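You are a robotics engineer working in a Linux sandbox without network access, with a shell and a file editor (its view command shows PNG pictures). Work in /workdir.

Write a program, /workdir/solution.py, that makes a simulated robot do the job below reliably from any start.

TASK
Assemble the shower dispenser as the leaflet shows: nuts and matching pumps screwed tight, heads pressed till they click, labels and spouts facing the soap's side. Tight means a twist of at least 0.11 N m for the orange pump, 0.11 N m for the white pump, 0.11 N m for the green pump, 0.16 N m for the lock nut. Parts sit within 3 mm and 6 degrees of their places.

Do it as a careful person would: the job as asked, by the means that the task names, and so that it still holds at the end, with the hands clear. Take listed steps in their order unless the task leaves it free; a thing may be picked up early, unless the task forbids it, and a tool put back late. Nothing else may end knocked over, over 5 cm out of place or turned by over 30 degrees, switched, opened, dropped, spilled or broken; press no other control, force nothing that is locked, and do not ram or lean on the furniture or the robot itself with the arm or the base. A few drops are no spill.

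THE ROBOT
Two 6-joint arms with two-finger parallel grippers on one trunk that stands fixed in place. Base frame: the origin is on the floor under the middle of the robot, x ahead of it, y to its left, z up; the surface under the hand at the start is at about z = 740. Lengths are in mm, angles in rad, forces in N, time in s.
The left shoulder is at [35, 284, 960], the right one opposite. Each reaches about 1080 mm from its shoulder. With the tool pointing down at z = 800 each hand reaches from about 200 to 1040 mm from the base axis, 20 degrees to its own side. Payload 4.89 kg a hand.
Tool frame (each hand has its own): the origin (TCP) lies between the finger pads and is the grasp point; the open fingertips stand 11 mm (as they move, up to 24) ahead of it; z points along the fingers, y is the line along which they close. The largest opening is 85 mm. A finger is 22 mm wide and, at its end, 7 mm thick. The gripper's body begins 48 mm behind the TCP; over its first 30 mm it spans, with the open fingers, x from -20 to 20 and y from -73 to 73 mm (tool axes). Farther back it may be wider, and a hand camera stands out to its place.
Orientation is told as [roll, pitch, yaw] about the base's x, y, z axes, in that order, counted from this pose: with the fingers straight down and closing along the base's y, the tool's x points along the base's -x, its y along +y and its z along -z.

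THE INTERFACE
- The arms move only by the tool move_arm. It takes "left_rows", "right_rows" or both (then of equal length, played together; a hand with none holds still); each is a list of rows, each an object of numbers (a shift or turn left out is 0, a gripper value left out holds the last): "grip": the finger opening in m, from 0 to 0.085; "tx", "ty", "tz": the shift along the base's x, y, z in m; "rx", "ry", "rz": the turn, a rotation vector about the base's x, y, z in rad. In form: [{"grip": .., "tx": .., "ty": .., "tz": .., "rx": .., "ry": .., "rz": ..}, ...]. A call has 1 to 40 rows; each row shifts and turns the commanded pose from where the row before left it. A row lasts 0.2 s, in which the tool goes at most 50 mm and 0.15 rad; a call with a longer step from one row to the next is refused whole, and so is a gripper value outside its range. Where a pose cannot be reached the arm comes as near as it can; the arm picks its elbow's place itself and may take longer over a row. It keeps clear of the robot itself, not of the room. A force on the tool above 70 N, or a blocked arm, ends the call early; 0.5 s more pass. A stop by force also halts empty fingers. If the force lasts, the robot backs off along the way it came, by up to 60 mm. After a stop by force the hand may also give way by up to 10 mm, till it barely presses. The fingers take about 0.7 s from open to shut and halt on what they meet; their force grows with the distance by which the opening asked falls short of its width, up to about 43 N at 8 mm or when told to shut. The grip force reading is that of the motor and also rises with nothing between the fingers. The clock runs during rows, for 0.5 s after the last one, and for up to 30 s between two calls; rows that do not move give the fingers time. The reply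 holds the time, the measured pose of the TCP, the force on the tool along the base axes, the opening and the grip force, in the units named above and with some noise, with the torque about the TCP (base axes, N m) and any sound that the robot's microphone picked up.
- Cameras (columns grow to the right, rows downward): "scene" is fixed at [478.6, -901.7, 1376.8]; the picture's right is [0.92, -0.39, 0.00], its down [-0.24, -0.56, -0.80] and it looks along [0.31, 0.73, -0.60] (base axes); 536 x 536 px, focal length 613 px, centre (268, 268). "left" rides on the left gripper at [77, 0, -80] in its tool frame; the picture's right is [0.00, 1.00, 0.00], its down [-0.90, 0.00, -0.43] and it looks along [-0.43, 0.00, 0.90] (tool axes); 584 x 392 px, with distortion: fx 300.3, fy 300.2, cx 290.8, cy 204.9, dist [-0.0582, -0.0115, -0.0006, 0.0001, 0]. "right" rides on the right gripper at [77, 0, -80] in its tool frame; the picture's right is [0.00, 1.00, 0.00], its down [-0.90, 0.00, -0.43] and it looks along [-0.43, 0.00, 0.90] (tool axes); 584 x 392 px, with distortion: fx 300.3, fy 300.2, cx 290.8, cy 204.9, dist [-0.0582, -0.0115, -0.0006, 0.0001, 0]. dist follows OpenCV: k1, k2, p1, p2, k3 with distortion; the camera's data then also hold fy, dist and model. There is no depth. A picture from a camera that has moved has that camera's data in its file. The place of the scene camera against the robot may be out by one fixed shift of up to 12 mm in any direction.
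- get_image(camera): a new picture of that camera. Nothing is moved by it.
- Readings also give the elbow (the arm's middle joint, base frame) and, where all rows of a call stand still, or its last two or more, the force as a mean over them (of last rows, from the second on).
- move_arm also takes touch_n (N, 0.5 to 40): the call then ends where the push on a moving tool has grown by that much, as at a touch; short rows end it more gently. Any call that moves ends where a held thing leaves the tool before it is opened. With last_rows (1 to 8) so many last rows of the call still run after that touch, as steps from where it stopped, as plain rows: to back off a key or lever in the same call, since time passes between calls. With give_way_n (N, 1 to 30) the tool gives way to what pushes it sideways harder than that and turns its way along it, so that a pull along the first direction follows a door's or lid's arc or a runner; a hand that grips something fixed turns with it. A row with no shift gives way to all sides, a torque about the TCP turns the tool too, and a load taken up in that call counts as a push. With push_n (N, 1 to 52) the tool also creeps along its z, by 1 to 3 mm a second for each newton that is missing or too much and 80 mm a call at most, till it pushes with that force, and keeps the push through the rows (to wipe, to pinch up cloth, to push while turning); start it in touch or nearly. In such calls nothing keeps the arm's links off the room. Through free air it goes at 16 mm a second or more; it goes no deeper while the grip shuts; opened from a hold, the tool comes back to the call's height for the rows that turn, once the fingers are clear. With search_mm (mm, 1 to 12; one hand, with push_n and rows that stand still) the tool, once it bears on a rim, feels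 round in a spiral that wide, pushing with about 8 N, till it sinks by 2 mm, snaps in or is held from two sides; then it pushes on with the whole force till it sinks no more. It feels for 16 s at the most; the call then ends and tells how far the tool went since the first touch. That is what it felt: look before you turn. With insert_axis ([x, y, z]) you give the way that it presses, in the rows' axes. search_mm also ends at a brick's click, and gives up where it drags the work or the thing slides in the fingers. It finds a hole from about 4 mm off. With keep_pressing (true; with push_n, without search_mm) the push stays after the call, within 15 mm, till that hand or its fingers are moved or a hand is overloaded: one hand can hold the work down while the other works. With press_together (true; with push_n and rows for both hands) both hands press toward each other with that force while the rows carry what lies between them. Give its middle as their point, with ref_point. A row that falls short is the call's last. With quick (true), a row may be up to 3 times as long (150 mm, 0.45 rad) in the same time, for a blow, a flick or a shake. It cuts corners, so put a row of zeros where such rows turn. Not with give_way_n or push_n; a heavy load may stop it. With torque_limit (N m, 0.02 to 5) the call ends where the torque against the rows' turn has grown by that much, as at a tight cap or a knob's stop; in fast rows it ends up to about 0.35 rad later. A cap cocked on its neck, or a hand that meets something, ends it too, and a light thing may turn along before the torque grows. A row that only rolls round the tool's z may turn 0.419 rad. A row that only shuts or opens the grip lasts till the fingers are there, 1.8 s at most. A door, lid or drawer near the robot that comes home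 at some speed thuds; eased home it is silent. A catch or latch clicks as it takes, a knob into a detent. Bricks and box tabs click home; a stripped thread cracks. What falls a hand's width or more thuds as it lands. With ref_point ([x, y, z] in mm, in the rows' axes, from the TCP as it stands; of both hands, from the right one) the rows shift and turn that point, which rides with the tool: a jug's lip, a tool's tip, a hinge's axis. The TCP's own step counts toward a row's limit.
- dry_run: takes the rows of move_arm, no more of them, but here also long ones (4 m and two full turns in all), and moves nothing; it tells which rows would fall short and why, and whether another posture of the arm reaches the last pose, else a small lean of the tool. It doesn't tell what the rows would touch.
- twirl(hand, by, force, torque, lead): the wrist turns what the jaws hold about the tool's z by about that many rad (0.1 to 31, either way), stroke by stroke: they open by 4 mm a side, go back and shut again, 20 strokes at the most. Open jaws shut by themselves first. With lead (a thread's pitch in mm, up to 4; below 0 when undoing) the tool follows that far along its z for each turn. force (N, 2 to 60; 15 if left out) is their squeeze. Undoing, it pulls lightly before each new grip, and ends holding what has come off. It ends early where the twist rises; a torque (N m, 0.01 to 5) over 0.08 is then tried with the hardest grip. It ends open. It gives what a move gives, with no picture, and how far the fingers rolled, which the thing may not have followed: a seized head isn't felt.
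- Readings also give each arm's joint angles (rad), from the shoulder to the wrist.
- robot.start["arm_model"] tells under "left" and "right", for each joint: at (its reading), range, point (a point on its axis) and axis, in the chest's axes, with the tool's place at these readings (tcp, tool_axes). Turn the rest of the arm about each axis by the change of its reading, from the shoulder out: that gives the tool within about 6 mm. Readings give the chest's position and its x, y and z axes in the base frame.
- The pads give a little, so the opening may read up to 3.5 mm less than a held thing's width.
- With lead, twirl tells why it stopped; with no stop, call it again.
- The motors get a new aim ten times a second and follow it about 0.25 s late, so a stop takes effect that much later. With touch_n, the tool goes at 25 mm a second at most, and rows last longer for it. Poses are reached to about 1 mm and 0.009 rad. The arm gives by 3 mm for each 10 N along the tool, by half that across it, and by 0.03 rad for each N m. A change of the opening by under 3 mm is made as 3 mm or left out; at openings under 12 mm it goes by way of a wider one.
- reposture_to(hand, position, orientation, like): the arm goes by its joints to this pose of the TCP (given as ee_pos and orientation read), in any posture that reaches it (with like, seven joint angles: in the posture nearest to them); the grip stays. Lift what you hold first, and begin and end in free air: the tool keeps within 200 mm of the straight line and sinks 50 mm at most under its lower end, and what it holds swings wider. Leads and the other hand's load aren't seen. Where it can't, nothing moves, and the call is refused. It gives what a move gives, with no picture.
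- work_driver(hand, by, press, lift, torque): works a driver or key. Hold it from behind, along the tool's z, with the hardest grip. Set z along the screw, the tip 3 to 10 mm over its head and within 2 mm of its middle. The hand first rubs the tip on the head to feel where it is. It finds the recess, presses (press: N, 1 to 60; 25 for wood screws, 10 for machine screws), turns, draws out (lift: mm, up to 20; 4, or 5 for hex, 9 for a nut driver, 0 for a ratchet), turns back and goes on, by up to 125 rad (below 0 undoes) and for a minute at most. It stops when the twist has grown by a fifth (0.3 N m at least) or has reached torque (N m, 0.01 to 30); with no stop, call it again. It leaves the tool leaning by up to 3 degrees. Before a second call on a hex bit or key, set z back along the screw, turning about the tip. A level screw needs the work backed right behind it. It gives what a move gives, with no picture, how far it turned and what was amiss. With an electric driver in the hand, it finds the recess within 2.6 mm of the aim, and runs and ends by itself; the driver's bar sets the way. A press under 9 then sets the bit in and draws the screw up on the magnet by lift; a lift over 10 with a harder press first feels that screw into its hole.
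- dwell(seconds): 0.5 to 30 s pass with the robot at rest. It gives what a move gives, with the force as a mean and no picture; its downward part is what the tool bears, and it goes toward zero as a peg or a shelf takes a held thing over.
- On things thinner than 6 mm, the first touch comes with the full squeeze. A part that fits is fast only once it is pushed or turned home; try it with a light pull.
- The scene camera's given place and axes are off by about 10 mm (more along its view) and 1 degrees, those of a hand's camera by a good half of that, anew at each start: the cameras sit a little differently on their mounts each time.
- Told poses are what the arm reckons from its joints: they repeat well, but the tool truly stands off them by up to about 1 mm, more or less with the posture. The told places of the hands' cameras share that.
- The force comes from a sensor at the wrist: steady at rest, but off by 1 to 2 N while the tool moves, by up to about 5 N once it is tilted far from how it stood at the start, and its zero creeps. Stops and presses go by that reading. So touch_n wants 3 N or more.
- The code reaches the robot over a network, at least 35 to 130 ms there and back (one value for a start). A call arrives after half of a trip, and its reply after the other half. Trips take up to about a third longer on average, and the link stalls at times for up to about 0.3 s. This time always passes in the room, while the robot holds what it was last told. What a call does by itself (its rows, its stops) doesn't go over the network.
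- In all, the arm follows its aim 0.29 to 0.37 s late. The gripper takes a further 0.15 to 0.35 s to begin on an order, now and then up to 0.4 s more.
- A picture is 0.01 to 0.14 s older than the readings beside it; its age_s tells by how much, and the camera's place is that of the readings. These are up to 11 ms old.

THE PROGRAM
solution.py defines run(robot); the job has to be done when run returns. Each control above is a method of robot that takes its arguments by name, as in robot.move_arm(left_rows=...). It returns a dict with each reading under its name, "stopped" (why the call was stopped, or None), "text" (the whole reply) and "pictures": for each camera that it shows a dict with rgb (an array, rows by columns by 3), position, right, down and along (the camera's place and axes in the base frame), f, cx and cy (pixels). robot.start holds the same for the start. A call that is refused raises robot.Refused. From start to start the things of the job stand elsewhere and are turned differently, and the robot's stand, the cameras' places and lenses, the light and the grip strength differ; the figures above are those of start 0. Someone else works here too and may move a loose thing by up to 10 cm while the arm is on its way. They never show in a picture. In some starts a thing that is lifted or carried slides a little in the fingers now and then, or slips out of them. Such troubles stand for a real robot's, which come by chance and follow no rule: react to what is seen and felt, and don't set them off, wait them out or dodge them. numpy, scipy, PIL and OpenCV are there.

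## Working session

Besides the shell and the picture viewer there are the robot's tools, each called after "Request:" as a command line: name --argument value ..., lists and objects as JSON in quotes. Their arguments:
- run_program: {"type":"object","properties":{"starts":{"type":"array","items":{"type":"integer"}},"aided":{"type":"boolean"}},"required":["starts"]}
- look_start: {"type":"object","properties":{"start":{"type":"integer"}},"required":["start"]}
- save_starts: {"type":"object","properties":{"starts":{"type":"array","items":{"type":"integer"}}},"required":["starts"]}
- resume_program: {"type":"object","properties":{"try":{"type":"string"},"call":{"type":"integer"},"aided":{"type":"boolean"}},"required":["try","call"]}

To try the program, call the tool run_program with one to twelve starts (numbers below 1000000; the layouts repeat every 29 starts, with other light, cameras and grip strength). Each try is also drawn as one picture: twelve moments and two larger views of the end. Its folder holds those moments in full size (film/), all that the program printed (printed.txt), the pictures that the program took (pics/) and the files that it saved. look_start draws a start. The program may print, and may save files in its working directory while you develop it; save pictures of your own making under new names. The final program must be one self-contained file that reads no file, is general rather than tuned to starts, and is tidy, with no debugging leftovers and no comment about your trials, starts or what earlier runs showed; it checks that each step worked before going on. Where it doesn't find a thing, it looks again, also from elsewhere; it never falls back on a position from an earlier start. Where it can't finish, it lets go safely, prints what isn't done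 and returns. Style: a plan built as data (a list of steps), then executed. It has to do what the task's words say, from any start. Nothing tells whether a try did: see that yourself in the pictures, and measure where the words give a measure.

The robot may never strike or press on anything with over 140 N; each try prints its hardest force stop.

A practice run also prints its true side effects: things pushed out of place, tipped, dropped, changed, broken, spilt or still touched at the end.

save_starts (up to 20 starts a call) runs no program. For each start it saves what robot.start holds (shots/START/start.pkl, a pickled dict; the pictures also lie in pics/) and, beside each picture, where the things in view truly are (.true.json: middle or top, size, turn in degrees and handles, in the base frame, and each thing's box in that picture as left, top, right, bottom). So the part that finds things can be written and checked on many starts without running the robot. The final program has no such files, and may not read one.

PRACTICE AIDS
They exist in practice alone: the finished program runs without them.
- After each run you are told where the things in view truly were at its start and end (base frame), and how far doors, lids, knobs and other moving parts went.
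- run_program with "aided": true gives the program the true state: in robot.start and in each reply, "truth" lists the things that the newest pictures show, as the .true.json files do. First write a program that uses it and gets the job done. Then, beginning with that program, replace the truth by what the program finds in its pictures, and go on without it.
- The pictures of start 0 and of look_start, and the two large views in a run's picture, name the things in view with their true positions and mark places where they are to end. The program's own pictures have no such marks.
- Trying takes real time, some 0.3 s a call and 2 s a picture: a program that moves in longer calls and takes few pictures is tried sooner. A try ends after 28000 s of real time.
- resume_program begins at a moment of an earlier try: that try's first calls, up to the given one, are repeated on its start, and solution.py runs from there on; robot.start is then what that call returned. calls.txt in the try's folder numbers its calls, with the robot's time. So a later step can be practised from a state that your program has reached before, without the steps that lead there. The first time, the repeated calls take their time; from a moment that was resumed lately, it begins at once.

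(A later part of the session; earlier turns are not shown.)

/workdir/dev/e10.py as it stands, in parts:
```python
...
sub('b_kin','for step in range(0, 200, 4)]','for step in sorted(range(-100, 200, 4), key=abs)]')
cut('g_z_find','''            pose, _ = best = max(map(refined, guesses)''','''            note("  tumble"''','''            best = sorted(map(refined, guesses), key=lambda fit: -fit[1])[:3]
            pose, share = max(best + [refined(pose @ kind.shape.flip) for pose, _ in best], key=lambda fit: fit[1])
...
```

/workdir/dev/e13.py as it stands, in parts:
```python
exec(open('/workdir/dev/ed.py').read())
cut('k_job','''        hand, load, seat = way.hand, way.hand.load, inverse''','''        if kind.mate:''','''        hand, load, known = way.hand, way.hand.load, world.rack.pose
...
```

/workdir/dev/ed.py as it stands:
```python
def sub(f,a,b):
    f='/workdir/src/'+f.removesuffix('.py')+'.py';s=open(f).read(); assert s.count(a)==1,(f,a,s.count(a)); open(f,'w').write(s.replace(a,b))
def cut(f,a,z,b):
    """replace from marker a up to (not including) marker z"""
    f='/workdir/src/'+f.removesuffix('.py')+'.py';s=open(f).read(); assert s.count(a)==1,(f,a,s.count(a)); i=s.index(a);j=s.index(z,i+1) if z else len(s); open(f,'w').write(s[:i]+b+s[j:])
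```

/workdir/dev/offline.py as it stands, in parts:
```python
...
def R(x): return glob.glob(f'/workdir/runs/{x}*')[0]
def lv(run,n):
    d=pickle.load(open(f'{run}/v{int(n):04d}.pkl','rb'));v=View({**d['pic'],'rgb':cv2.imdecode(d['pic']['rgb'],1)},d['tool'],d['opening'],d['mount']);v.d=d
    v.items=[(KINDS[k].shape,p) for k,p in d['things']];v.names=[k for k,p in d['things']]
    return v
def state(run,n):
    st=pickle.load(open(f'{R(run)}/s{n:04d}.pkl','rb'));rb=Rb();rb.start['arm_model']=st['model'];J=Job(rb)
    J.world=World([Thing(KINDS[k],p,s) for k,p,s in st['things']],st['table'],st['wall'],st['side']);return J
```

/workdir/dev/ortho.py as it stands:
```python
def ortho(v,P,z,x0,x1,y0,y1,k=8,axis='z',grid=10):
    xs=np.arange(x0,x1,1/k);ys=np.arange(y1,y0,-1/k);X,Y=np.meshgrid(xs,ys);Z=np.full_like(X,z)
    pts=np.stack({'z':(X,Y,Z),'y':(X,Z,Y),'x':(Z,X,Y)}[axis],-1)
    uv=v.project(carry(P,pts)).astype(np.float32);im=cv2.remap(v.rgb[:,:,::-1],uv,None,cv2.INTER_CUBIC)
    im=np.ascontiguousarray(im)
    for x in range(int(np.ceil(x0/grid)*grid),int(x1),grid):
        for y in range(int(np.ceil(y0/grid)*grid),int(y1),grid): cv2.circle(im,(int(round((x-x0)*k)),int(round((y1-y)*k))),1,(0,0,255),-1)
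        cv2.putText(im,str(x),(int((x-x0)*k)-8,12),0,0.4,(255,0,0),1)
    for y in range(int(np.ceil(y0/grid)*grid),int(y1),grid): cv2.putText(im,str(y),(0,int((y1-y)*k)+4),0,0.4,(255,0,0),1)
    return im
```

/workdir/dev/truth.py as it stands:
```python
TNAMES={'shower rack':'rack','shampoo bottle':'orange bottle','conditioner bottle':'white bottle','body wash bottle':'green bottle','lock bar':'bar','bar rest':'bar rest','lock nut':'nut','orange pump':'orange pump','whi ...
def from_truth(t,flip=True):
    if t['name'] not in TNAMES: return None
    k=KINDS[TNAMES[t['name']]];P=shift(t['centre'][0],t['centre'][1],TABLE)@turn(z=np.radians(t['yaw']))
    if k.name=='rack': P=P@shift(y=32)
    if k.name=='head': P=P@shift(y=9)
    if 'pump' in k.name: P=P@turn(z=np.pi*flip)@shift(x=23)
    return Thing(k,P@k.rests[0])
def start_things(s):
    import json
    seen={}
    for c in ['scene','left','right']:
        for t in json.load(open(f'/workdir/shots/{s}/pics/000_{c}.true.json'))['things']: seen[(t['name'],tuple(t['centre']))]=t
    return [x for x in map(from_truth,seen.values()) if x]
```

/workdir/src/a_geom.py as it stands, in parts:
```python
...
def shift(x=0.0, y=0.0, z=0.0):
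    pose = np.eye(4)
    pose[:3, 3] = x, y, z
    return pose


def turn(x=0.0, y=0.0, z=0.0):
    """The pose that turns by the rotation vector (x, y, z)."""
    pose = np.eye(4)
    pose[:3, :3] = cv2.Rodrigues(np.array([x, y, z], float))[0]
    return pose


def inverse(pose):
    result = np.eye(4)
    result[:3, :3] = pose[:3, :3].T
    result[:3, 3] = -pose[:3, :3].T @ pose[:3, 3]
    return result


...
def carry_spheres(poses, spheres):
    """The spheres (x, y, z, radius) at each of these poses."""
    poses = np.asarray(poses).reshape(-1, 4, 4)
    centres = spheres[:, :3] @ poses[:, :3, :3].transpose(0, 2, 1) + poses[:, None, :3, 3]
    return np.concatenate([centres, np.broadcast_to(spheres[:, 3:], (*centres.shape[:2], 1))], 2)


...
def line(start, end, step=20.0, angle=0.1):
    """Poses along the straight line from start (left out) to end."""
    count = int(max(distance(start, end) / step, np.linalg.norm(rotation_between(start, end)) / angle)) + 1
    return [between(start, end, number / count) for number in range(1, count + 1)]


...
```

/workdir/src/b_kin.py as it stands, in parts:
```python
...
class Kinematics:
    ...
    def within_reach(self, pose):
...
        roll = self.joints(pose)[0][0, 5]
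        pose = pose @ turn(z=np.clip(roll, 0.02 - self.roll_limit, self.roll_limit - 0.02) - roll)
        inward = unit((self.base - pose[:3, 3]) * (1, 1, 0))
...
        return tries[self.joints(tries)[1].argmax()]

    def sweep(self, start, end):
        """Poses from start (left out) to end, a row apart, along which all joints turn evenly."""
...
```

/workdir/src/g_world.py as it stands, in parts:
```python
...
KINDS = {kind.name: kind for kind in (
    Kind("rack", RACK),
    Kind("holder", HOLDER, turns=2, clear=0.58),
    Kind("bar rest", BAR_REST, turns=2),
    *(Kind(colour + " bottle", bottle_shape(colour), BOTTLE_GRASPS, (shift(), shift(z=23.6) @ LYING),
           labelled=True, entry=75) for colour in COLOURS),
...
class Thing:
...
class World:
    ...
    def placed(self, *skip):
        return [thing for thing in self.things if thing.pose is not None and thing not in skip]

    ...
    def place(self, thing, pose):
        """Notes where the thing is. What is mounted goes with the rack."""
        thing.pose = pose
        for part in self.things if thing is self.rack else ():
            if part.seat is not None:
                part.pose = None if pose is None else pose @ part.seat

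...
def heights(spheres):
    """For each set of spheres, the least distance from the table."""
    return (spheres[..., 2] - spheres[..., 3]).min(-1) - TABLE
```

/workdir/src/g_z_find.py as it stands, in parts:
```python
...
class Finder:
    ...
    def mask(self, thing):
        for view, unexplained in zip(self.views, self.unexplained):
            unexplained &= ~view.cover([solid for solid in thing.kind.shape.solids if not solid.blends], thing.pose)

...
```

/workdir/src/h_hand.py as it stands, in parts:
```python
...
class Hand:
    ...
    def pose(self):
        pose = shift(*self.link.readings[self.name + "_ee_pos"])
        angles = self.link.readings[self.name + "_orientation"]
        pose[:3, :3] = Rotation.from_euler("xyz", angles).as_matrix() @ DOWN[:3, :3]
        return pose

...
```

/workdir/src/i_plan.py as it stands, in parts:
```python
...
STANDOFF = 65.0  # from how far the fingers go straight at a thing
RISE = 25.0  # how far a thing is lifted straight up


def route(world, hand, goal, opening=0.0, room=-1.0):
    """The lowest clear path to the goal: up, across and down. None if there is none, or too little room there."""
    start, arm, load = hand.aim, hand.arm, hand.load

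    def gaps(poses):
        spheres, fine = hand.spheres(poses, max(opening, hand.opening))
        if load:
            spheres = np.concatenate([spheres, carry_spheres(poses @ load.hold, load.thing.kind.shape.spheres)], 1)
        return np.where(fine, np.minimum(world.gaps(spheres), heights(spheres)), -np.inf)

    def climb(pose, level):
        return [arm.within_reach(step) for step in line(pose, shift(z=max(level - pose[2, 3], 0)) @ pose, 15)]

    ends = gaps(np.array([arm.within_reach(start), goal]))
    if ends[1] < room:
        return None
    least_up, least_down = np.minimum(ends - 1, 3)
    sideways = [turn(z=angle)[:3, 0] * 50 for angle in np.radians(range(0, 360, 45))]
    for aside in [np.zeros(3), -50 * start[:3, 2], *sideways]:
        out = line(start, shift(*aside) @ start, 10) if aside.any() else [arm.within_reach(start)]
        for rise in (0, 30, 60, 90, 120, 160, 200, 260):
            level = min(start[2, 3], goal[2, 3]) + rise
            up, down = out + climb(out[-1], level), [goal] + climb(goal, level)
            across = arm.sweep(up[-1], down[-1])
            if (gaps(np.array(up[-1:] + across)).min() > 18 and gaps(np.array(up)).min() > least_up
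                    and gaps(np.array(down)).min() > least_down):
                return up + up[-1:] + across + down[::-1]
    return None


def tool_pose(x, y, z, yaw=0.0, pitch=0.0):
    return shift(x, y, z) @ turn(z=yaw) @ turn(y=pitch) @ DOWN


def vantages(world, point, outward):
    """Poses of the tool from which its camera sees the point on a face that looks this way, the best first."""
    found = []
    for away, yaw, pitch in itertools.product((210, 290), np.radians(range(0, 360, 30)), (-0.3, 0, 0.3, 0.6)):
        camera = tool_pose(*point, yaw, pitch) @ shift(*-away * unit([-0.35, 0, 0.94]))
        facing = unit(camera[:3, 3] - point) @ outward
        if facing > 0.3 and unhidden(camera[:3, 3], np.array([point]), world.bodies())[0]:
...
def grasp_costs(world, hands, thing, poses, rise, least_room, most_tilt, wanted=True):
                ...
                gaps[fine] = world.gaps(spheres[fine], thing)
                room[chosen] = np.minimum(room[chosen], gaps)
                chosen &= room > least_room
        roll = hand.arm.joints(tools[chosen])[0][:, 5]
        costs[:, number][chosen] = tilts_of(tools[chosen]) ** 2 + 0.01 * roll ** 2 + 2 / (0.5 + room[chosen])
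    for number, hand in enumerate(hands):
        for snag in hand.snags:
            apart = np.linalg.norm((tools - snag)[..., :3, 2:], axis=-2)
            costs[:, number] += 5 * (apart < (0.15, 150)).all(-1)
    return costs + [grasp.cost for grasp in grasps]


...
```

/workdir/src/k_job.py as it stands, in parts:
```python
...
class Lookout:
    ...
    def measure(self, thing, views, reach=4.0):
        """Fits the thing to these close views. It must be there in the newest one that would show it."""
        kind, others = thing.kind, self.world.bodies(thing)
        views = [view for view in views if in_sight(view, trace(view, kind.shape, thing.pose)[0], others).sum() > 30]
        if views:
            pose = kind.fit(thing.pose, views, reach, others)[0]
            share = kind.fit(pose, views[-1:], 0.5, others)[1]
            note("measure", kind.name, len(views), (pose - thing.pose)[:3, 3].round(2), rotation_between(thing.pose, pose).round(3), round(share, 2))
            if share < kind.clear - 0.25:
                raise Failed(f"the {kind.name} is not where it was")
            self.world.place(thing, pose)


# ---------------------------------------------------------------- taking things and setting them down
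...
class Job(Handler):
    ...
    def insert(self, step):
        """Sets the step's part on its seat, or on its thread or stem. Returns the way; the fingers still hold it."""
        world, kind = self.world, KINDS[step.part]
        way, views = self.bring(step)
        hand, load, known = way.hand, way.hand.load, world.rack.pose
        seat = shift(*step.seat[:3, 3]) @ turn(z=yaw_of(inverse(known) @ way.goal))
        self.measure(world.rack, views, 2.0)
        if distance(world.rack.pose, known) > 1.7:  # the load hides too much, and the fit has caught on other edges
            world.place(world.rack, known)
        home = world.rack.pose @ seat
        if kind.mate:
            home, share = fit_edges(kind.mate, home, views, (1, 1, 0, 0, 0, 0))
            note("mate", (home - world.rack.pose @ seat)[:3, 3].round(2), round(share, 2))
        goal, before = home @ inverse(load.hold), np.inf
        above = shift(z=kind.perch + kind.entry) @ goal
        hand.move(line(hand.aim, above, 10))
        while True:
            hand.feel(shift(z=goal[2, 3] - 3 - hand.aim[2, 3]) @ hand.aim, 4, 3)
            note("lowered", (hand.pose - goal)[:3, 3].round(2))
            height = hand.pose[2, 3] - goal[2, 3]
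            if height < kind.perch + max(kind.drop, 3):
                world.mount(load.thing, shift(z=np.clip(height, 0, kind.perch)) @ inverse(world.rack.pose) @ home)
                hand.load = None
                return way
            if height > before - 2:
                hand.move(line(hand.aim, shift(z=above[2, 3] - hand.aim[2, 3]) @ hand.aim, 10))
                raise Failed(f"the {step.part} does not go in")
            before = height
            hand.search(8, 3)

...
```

View /workdir/pics/m.png

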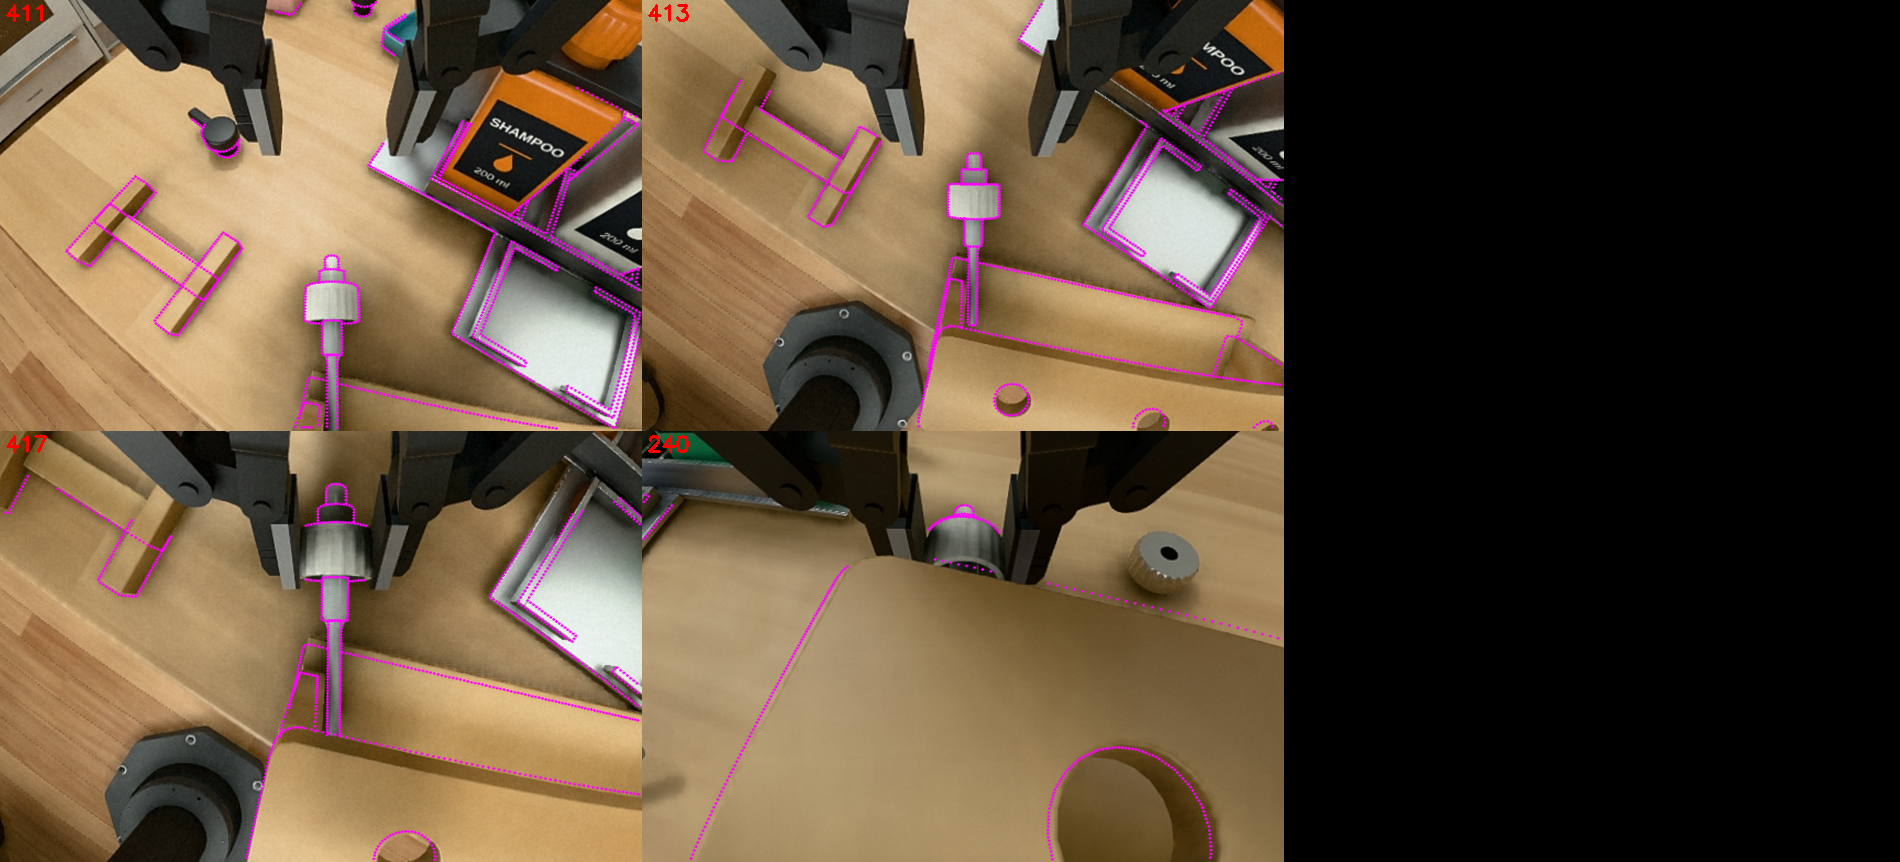

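```bash
cd /workdir; export OMP_NUM_THREADS=1 OPENBLAS_NUM_THREADS=1; rm -rf src_old2; cp -r src src_old2; cat > dev/e14.py <<'EOF'
exec(open('/workdir/dev/ed.py').read())
cut('i_plan','def route(','def tool_pose','''def route(world, hand, goal, opening=0.0, room=-1.0):
    """The lowest clear path to the goal: out, up, across and down. None if there is none, or too little room there."""
    start, arm, load = hand.aim, hand.arm, hand.load

    def carried(poses):
        return carry_spheres(np.array(poses) @ load.hold, load.thing.kind.shape.spheres)

    def gaps(poses):
        spheres, fine = hand.spheres(poses, max(opening, hand.opening))
        if load:
            spheres = np.concatenate([spheres, carried(poses)], 1)
        return np.where(fine, np.minimum(world.gaps(spheres), heights(spheres)), -np.inf)

    def hooks(poses):
        """Whether a point of the load would pass through a thin wall."""
        close = [start] + [step for pair in zip([start] + poses, poses) for step in line(*pair, 2.5)]
        each = world.gaps(carried(close)[..., None, :])
        return (each < each[0].clip(max=0) - 1).any()

    def climb(pose, level):
        return [arm.within_reach(step) for step in line(pose, shift(z=max(level - pose[2, 3], 0)) @ pose, 15)]

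    ends = gaps([arm.within_reach(start), goal])
    if ends[1] < room:
        return None
    if len(line(start, goal, 10)) == 1:
        return [goal]
    least_up, least_down = np.minimum(ends - 1, 3)
    sideways = [turn(z=angle)[:3, 0] * far for far in (50, 25, 75) for angle in np.radians(range(0, 360, 30))]
    for aside in [np.zeros(3), -50 * start[:3, 2], *sideways]:
        out = line(start, shift(*aside) @ start, 10) if aside.any() else [arm.within_reach(start)]
        for rise in (0, 30, 60, 90, 120, 160, 200, 260):
            level = min(start[2, 3], goal[2, 3]) + rise
            up, down = out + climb(out[-1], level), [goal] + climb(goal, level)
            if gaps(up).min() <= least_up or load and hooks(up):
                break
            across = arm.sweep(up[-1], down[-1])
            if gaps(up[-1:] + across).min() > 18 and gaps(down).min() > least_down:
                return up + up[-1:] + across + down[::-1]
    return None


''')
sub('i_plan','''RISE = 25.0  # how far a thing is lifted straight up
''','''RISE = 25.0  # how far a thing is lifted straight up
SNAG = 20.0  # the added cost of a grasp like one with which the hand has met something
''')
sub('i_plan','+= 5 * (apart','+= SNAG * (apart')
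# phantom small things
sub('g_z_find','''                    self.world.place(thing, pose)
                    self.mask(thing)
''','''                    for other in things if share > kind.clear else ():  # a part of this thing was taken for another
                        if other.pose is not None and kind.shape.gaps(pose, np.r_[other.middle, 0][None]) < -2:
                            other.pose = None
                    self.world.place(thing, pose)
                    self.mask(thing)
''')
sub('k_job','max(kind.drop, 3)','max(1.8 * kind.drop, 3)')
EOF
python dev/e14.py; cat > dev/x31.py <<'EOF'
exec(open('/workdir/dev/offline.py').read())
run=R('034_start223')
for sn,vn,hn,goalxyz in((232,240,'right',(683,15,794)),(408,417,'left',None)):
    J=state('034_start223',sn);v=lv(run,vn);W=J.world;hand=J.hands[hn=='right']
    th=v.d['things'];W.things=[Thing(KINDS[k],p) for k,p in th if k!='white pump']
    p=[p for k,p in th if k=='white pump'][0]
    hand.aim=shift(z=25)@v.tool;hand.link.readings[hn+'_gripper_width']=28
    class L: thing=Thing(KINDS['white pump']);hold=inverse(v.tool)@p
    hand.load=L
    goal=hand.aim.copy();goal[:3,3]=goalxyz or (700,-20,1000)
    t=time.time();path=route(W,hand,goal)
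    print(time.time()-t,None if path is None else np.array([q[:3,3] for q in path[:16]]).round().tolist())
    print('tube dir',-p[:3,2].round(2))
EOF
python dev/x31.py; cat src/b_kin.py | sed -n 40,100p
```

```text
0.20546603202819824 [[761.0, -298.0, 793.0], [765.0, -305.0, 793.0], [769.0, -313.0, 793.0], [773.0, -320.0, 793.0], [778.0, -327.0, 793.0], [782.0, -334.0, 793.0], [782.0, -334.0, 807.0], [782.0, -334.0, 820.0], [782.0, -334.0, 833.0], [782.0, -334.0, 847.0], [782.0, -334.0, 860.0], [782.0, -334.0, 873.0], [782.0, -334.0, 887.0], [782.0, -334.0, 900.0], [782.0, -334.0, 913.0], [782.0, -334.0, 913.0]]
tube dir [-0.97 -0.23 -0.04]
0.2237081527709961 None
tube dir [-0.83 -0.56 -0.  ]
                & (pitch > -1.0) & (pitch < 1.5))
        return np.stack([heading, shoulder, elbow, pitch, swing, roll], 1), fine

    def poses(self, joints):
        return self._chain(joints)[0]

    def within_reach(self, pose):
        """The pose, rolled back and shifted toward the arm's base, or from it, as far as it takes."""
        roll = self.joints(pose)[0][0, 5]
        pose = pose @ turn(z=np.clip(roll, 0.02 - self.roll_limit, self.roll_limit - 0.02) - roll)
        inward = unit((self.base - pose[:3, 3]) * (1, 1, 0))
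        tries = [shift(*inward * step) @ pose for step in sorted(range(-100, 200, 4), key=abs)]
        return tries[self.joints(tries)[1].argmax()]

    def sweep(self, start, end):
        """Poses from start (left out) to end, a row apart, along which all joints turn evenly."""
        ends = self.joints([start, end])[0]
        path = self.poses(np.linspace(*ends, 41))
        moves = np.linalg.norm(np.diff(path[:, :3, 3], axis=0), axis=1)
        turns = [np.linalg.norm(rotation_between(a, b)) for a, b in zip(path, path[1:])]
        count = int(np.ceil(40 * max(moves.max() / 40, max(turns) / 0.135)))
        return list(self.poses(np.linspace(*ends, max(count, 1) + 1))[1:-1]) + [end]

    def bulk(self, joints):
        """Spheres that cover the arm from shoulder to flange: centres per posture, and radii."""
        _, ends = self._chain(joints)
        centres, radii = [], []
        for start, end, radius, count in ends:
            for share in np.linspace(0, 1, count):
                centres.append(start + (end - start) * share)
                radii.append(radius)
        return np.stack(centres, 1), np.array(radii)

    @staticmethod
    def _plane(heading):
        cos, sin, zero = np.cos(heading), np.sin(heading), np.zeros_like(heading)
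        return np.stack([cos, sin, zero], 1), np.stack([-sin, cos, zero], 1)

    def _chain(self, joints):
        heading, shoulder, elbow, pitch, swing, roll = np.asarray(joints).reshape(-1, 6).T
        forward, lateral = self._plane(heading)

        def sloped(angle):
            return forward * np.sin(angle)[:, None] + UP * np.cos(angle)[:, None]

        knee = self.base + self.upper * sloped(shoulder)
        tip = knee + self.fore * sloped(shoulder + elbow)
        link = sloped(np.pi / 2 - pitch)
        wrist = tip + self.offset * lateral + self.link * link
        along = np.cross(lateral, link) * np.cos(swing)[:, None] + lateral * np.sin(swing)[:, None]
        side = np.cross(link, along)
        poses = np.tile(np.eye(4), (len(heading), 1, 1))
        poses[:, :3, 1] = side * np.cos(roll)[:, None] + link * np.sin(roll)[:, None]
        poses[:, :3, 2] = along
        poses[:, :3, 0] = np.cross(poses[:, :3, 1], along)
        poses[:, :3, 3] = wrist + self.hand * along
        inward = np.sign(self.offset) * lateral
        upper, fore, outer = (lateral * o for o in (self.upper_offset, self.fore_offset, self.offset))
        return poses, [(self.base + upper, knee + upper, 62, 7), (knee + fore, tip + fore, 48, 8),
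                       (tip + fore - 25 * inward, tip + outer, 46, 4),
                       (tip + outer - 25 * link, wrist, 46, 4), (wrist - 25 * along, wrist + 100 * along, 45, 5)]
```

```bash
cd /workdir; export OMP_NUM_THREADS=1 OPENBLAS_NUM_THREADS=1; cat >> dev/x31.py <<'EOF'
def G(poses):
    sp,fine=hand.spheres(poses,28);ld=carry_spheres(np.array(poses)@L.hold,L.thing.kind.shape.spheres)
    return [(t.kind.name,w,round(float(g),1)) for t in W.placed() for w,s in(('hand',sp),('load',ld)) for g in [t.kind.shape.gaps(t.pose,s.reshape(-1,4)).min()] if g<6],fine.all()
print(hand.aim[:3,3],G([hand.aim]),G([goal]))
for far in (25,50):
  for a in range(0,121,30):
    e=shift(*turn(z=np.radians(a))[:3,0]*far)@hand.aim
    print(far,a,G(line(hand.aim,e,5)),'up',G(line(e,shift(z=100)@e,5)))
EOF
python dev/x31.py | tail -11
```

```text
[685.5  20.5 792.1] ([('holder', 'load', 4.8)], np.True_) ([], np.True_)
25 0 ([('bar', 'hand', -3.3), ('orange bottle', 'hand', -7.8), ('orange pump', 'hand', 3.4), ('nut', 'hand', -0.1)], np.True_) up ([('bar', 'hand', -3.3), ('orange bottle', 'hand', -6.5), ('holder', 'load', 2.4), ('orange pump', 'hand', 3.4), ('nut', 'hand', 2.1)], np.True_)
25 30 ([('bar', 'hand', -0.9), ('orange bottle', 'hand', -1.2), ('holder', 'load', 5.5), ('nut', 'hand', -0.6)], np.True_) up ([('bar', 'hand', -0.3), ('orange bottle', 'hand', -0.3), ('holder', 'load', 3.7), ('nut', 'hand', 0.9)], np.True_)
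25 60 ([('bar', 'hand', 5.3), ('holder', 'load', -2.9)], np.True_) up ([('holder', 'load', -1.4)], np.True_)
25 90 ([('holder', 'load', -2.9)], np.True_) up ([('holder', 'load', 1.8)], np.True_)
25 120 ([('holder', 'load', -3.4)], np.True_) up ([('holder', 'load', 3.1)], np.True_)
50 0 ([('rack', 'hand', -12.6), ('bar', 'hand', -24.9), ('orange bottle', 'hand', -21.1), ('orange pump', 'hand', -9.8), ('nut', 'hand', -18.7)], np.True_) up ([('rack', 'hand', -9.7), ('bar', 'hand', -21.4), ('orange bottle', 'hand', -16.4), ('orange pump', 'hand', -14.1), ('nut', 'hand', -15.0)], np.True_)
50 30 ([('rack', 'hand', -14.9), ('bar', 'hand', -22.3), ('orange bottle', 'hand', -4.9), ('holder', 'load', 5.5), ('nut', 'hand', -19.5)], np.True_) up ([('rack', 'hand', -11.8), ('bar', 'hand', -21.2), ('orange bottle', 'hand', -1.3), ('nut', 'hand', -14.8)], np.True_)
50 60 ([('bar', 'hand', -4.2), ('holder', 'load', -2.8), ('nut', 'hand', -0.1)], np.True_) up ([('bar', 'hand', -4.1), ('nut', 'hand', 1.4)], np.True_)
50 90 ([('holder', 'load', -3.6)], np.True_) up ([], np.True_)
50 120 ([('holder', 'load', -3.6)], np.True_) up ([], np.True_)
```

```bash
cd /workdir; ls; wc -l src/*; cat mk.sh; cat dev/res.sh
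```

```text
__pycache__
dev
mk.sh
pics
runs
shots
solution.py
src
src_old1
src_old2
start0
tab.py
    99 src/a_geom.py
   100 src/b_kin.py
   107 src/c_solid.py
    62 src/d_parts.py
   219 src/e_view.py
    79 src/f_calib.py
   191 src/g_world.py
   245 src/g_z_find.py
   177 src/h_hand.py
   207 src/i_plan.py
   497 src/k_job.py
  1983 total
#!/bin/bash
cd /workdir; cat src/*.py "$@" > solution.py; python -m py_compile solution.py
#!/bin/bash
# usage: res.sh [run-prefix call]  -> builds a logging solution, resuming from that state if given
cd /workdir
if [ -n "$1" ]; then f=$(ls /workdir/runs/$1*/s$(printf %04d $2).pkl | head -1); sed -i "s#^RESUME=.*#RESUME='$f'#" dev/log.py; echo $f; else sed -i "s#^RESUME=.*#RESUME=None#" dev/log.py; fi
./mk.sh dev/log.py
```

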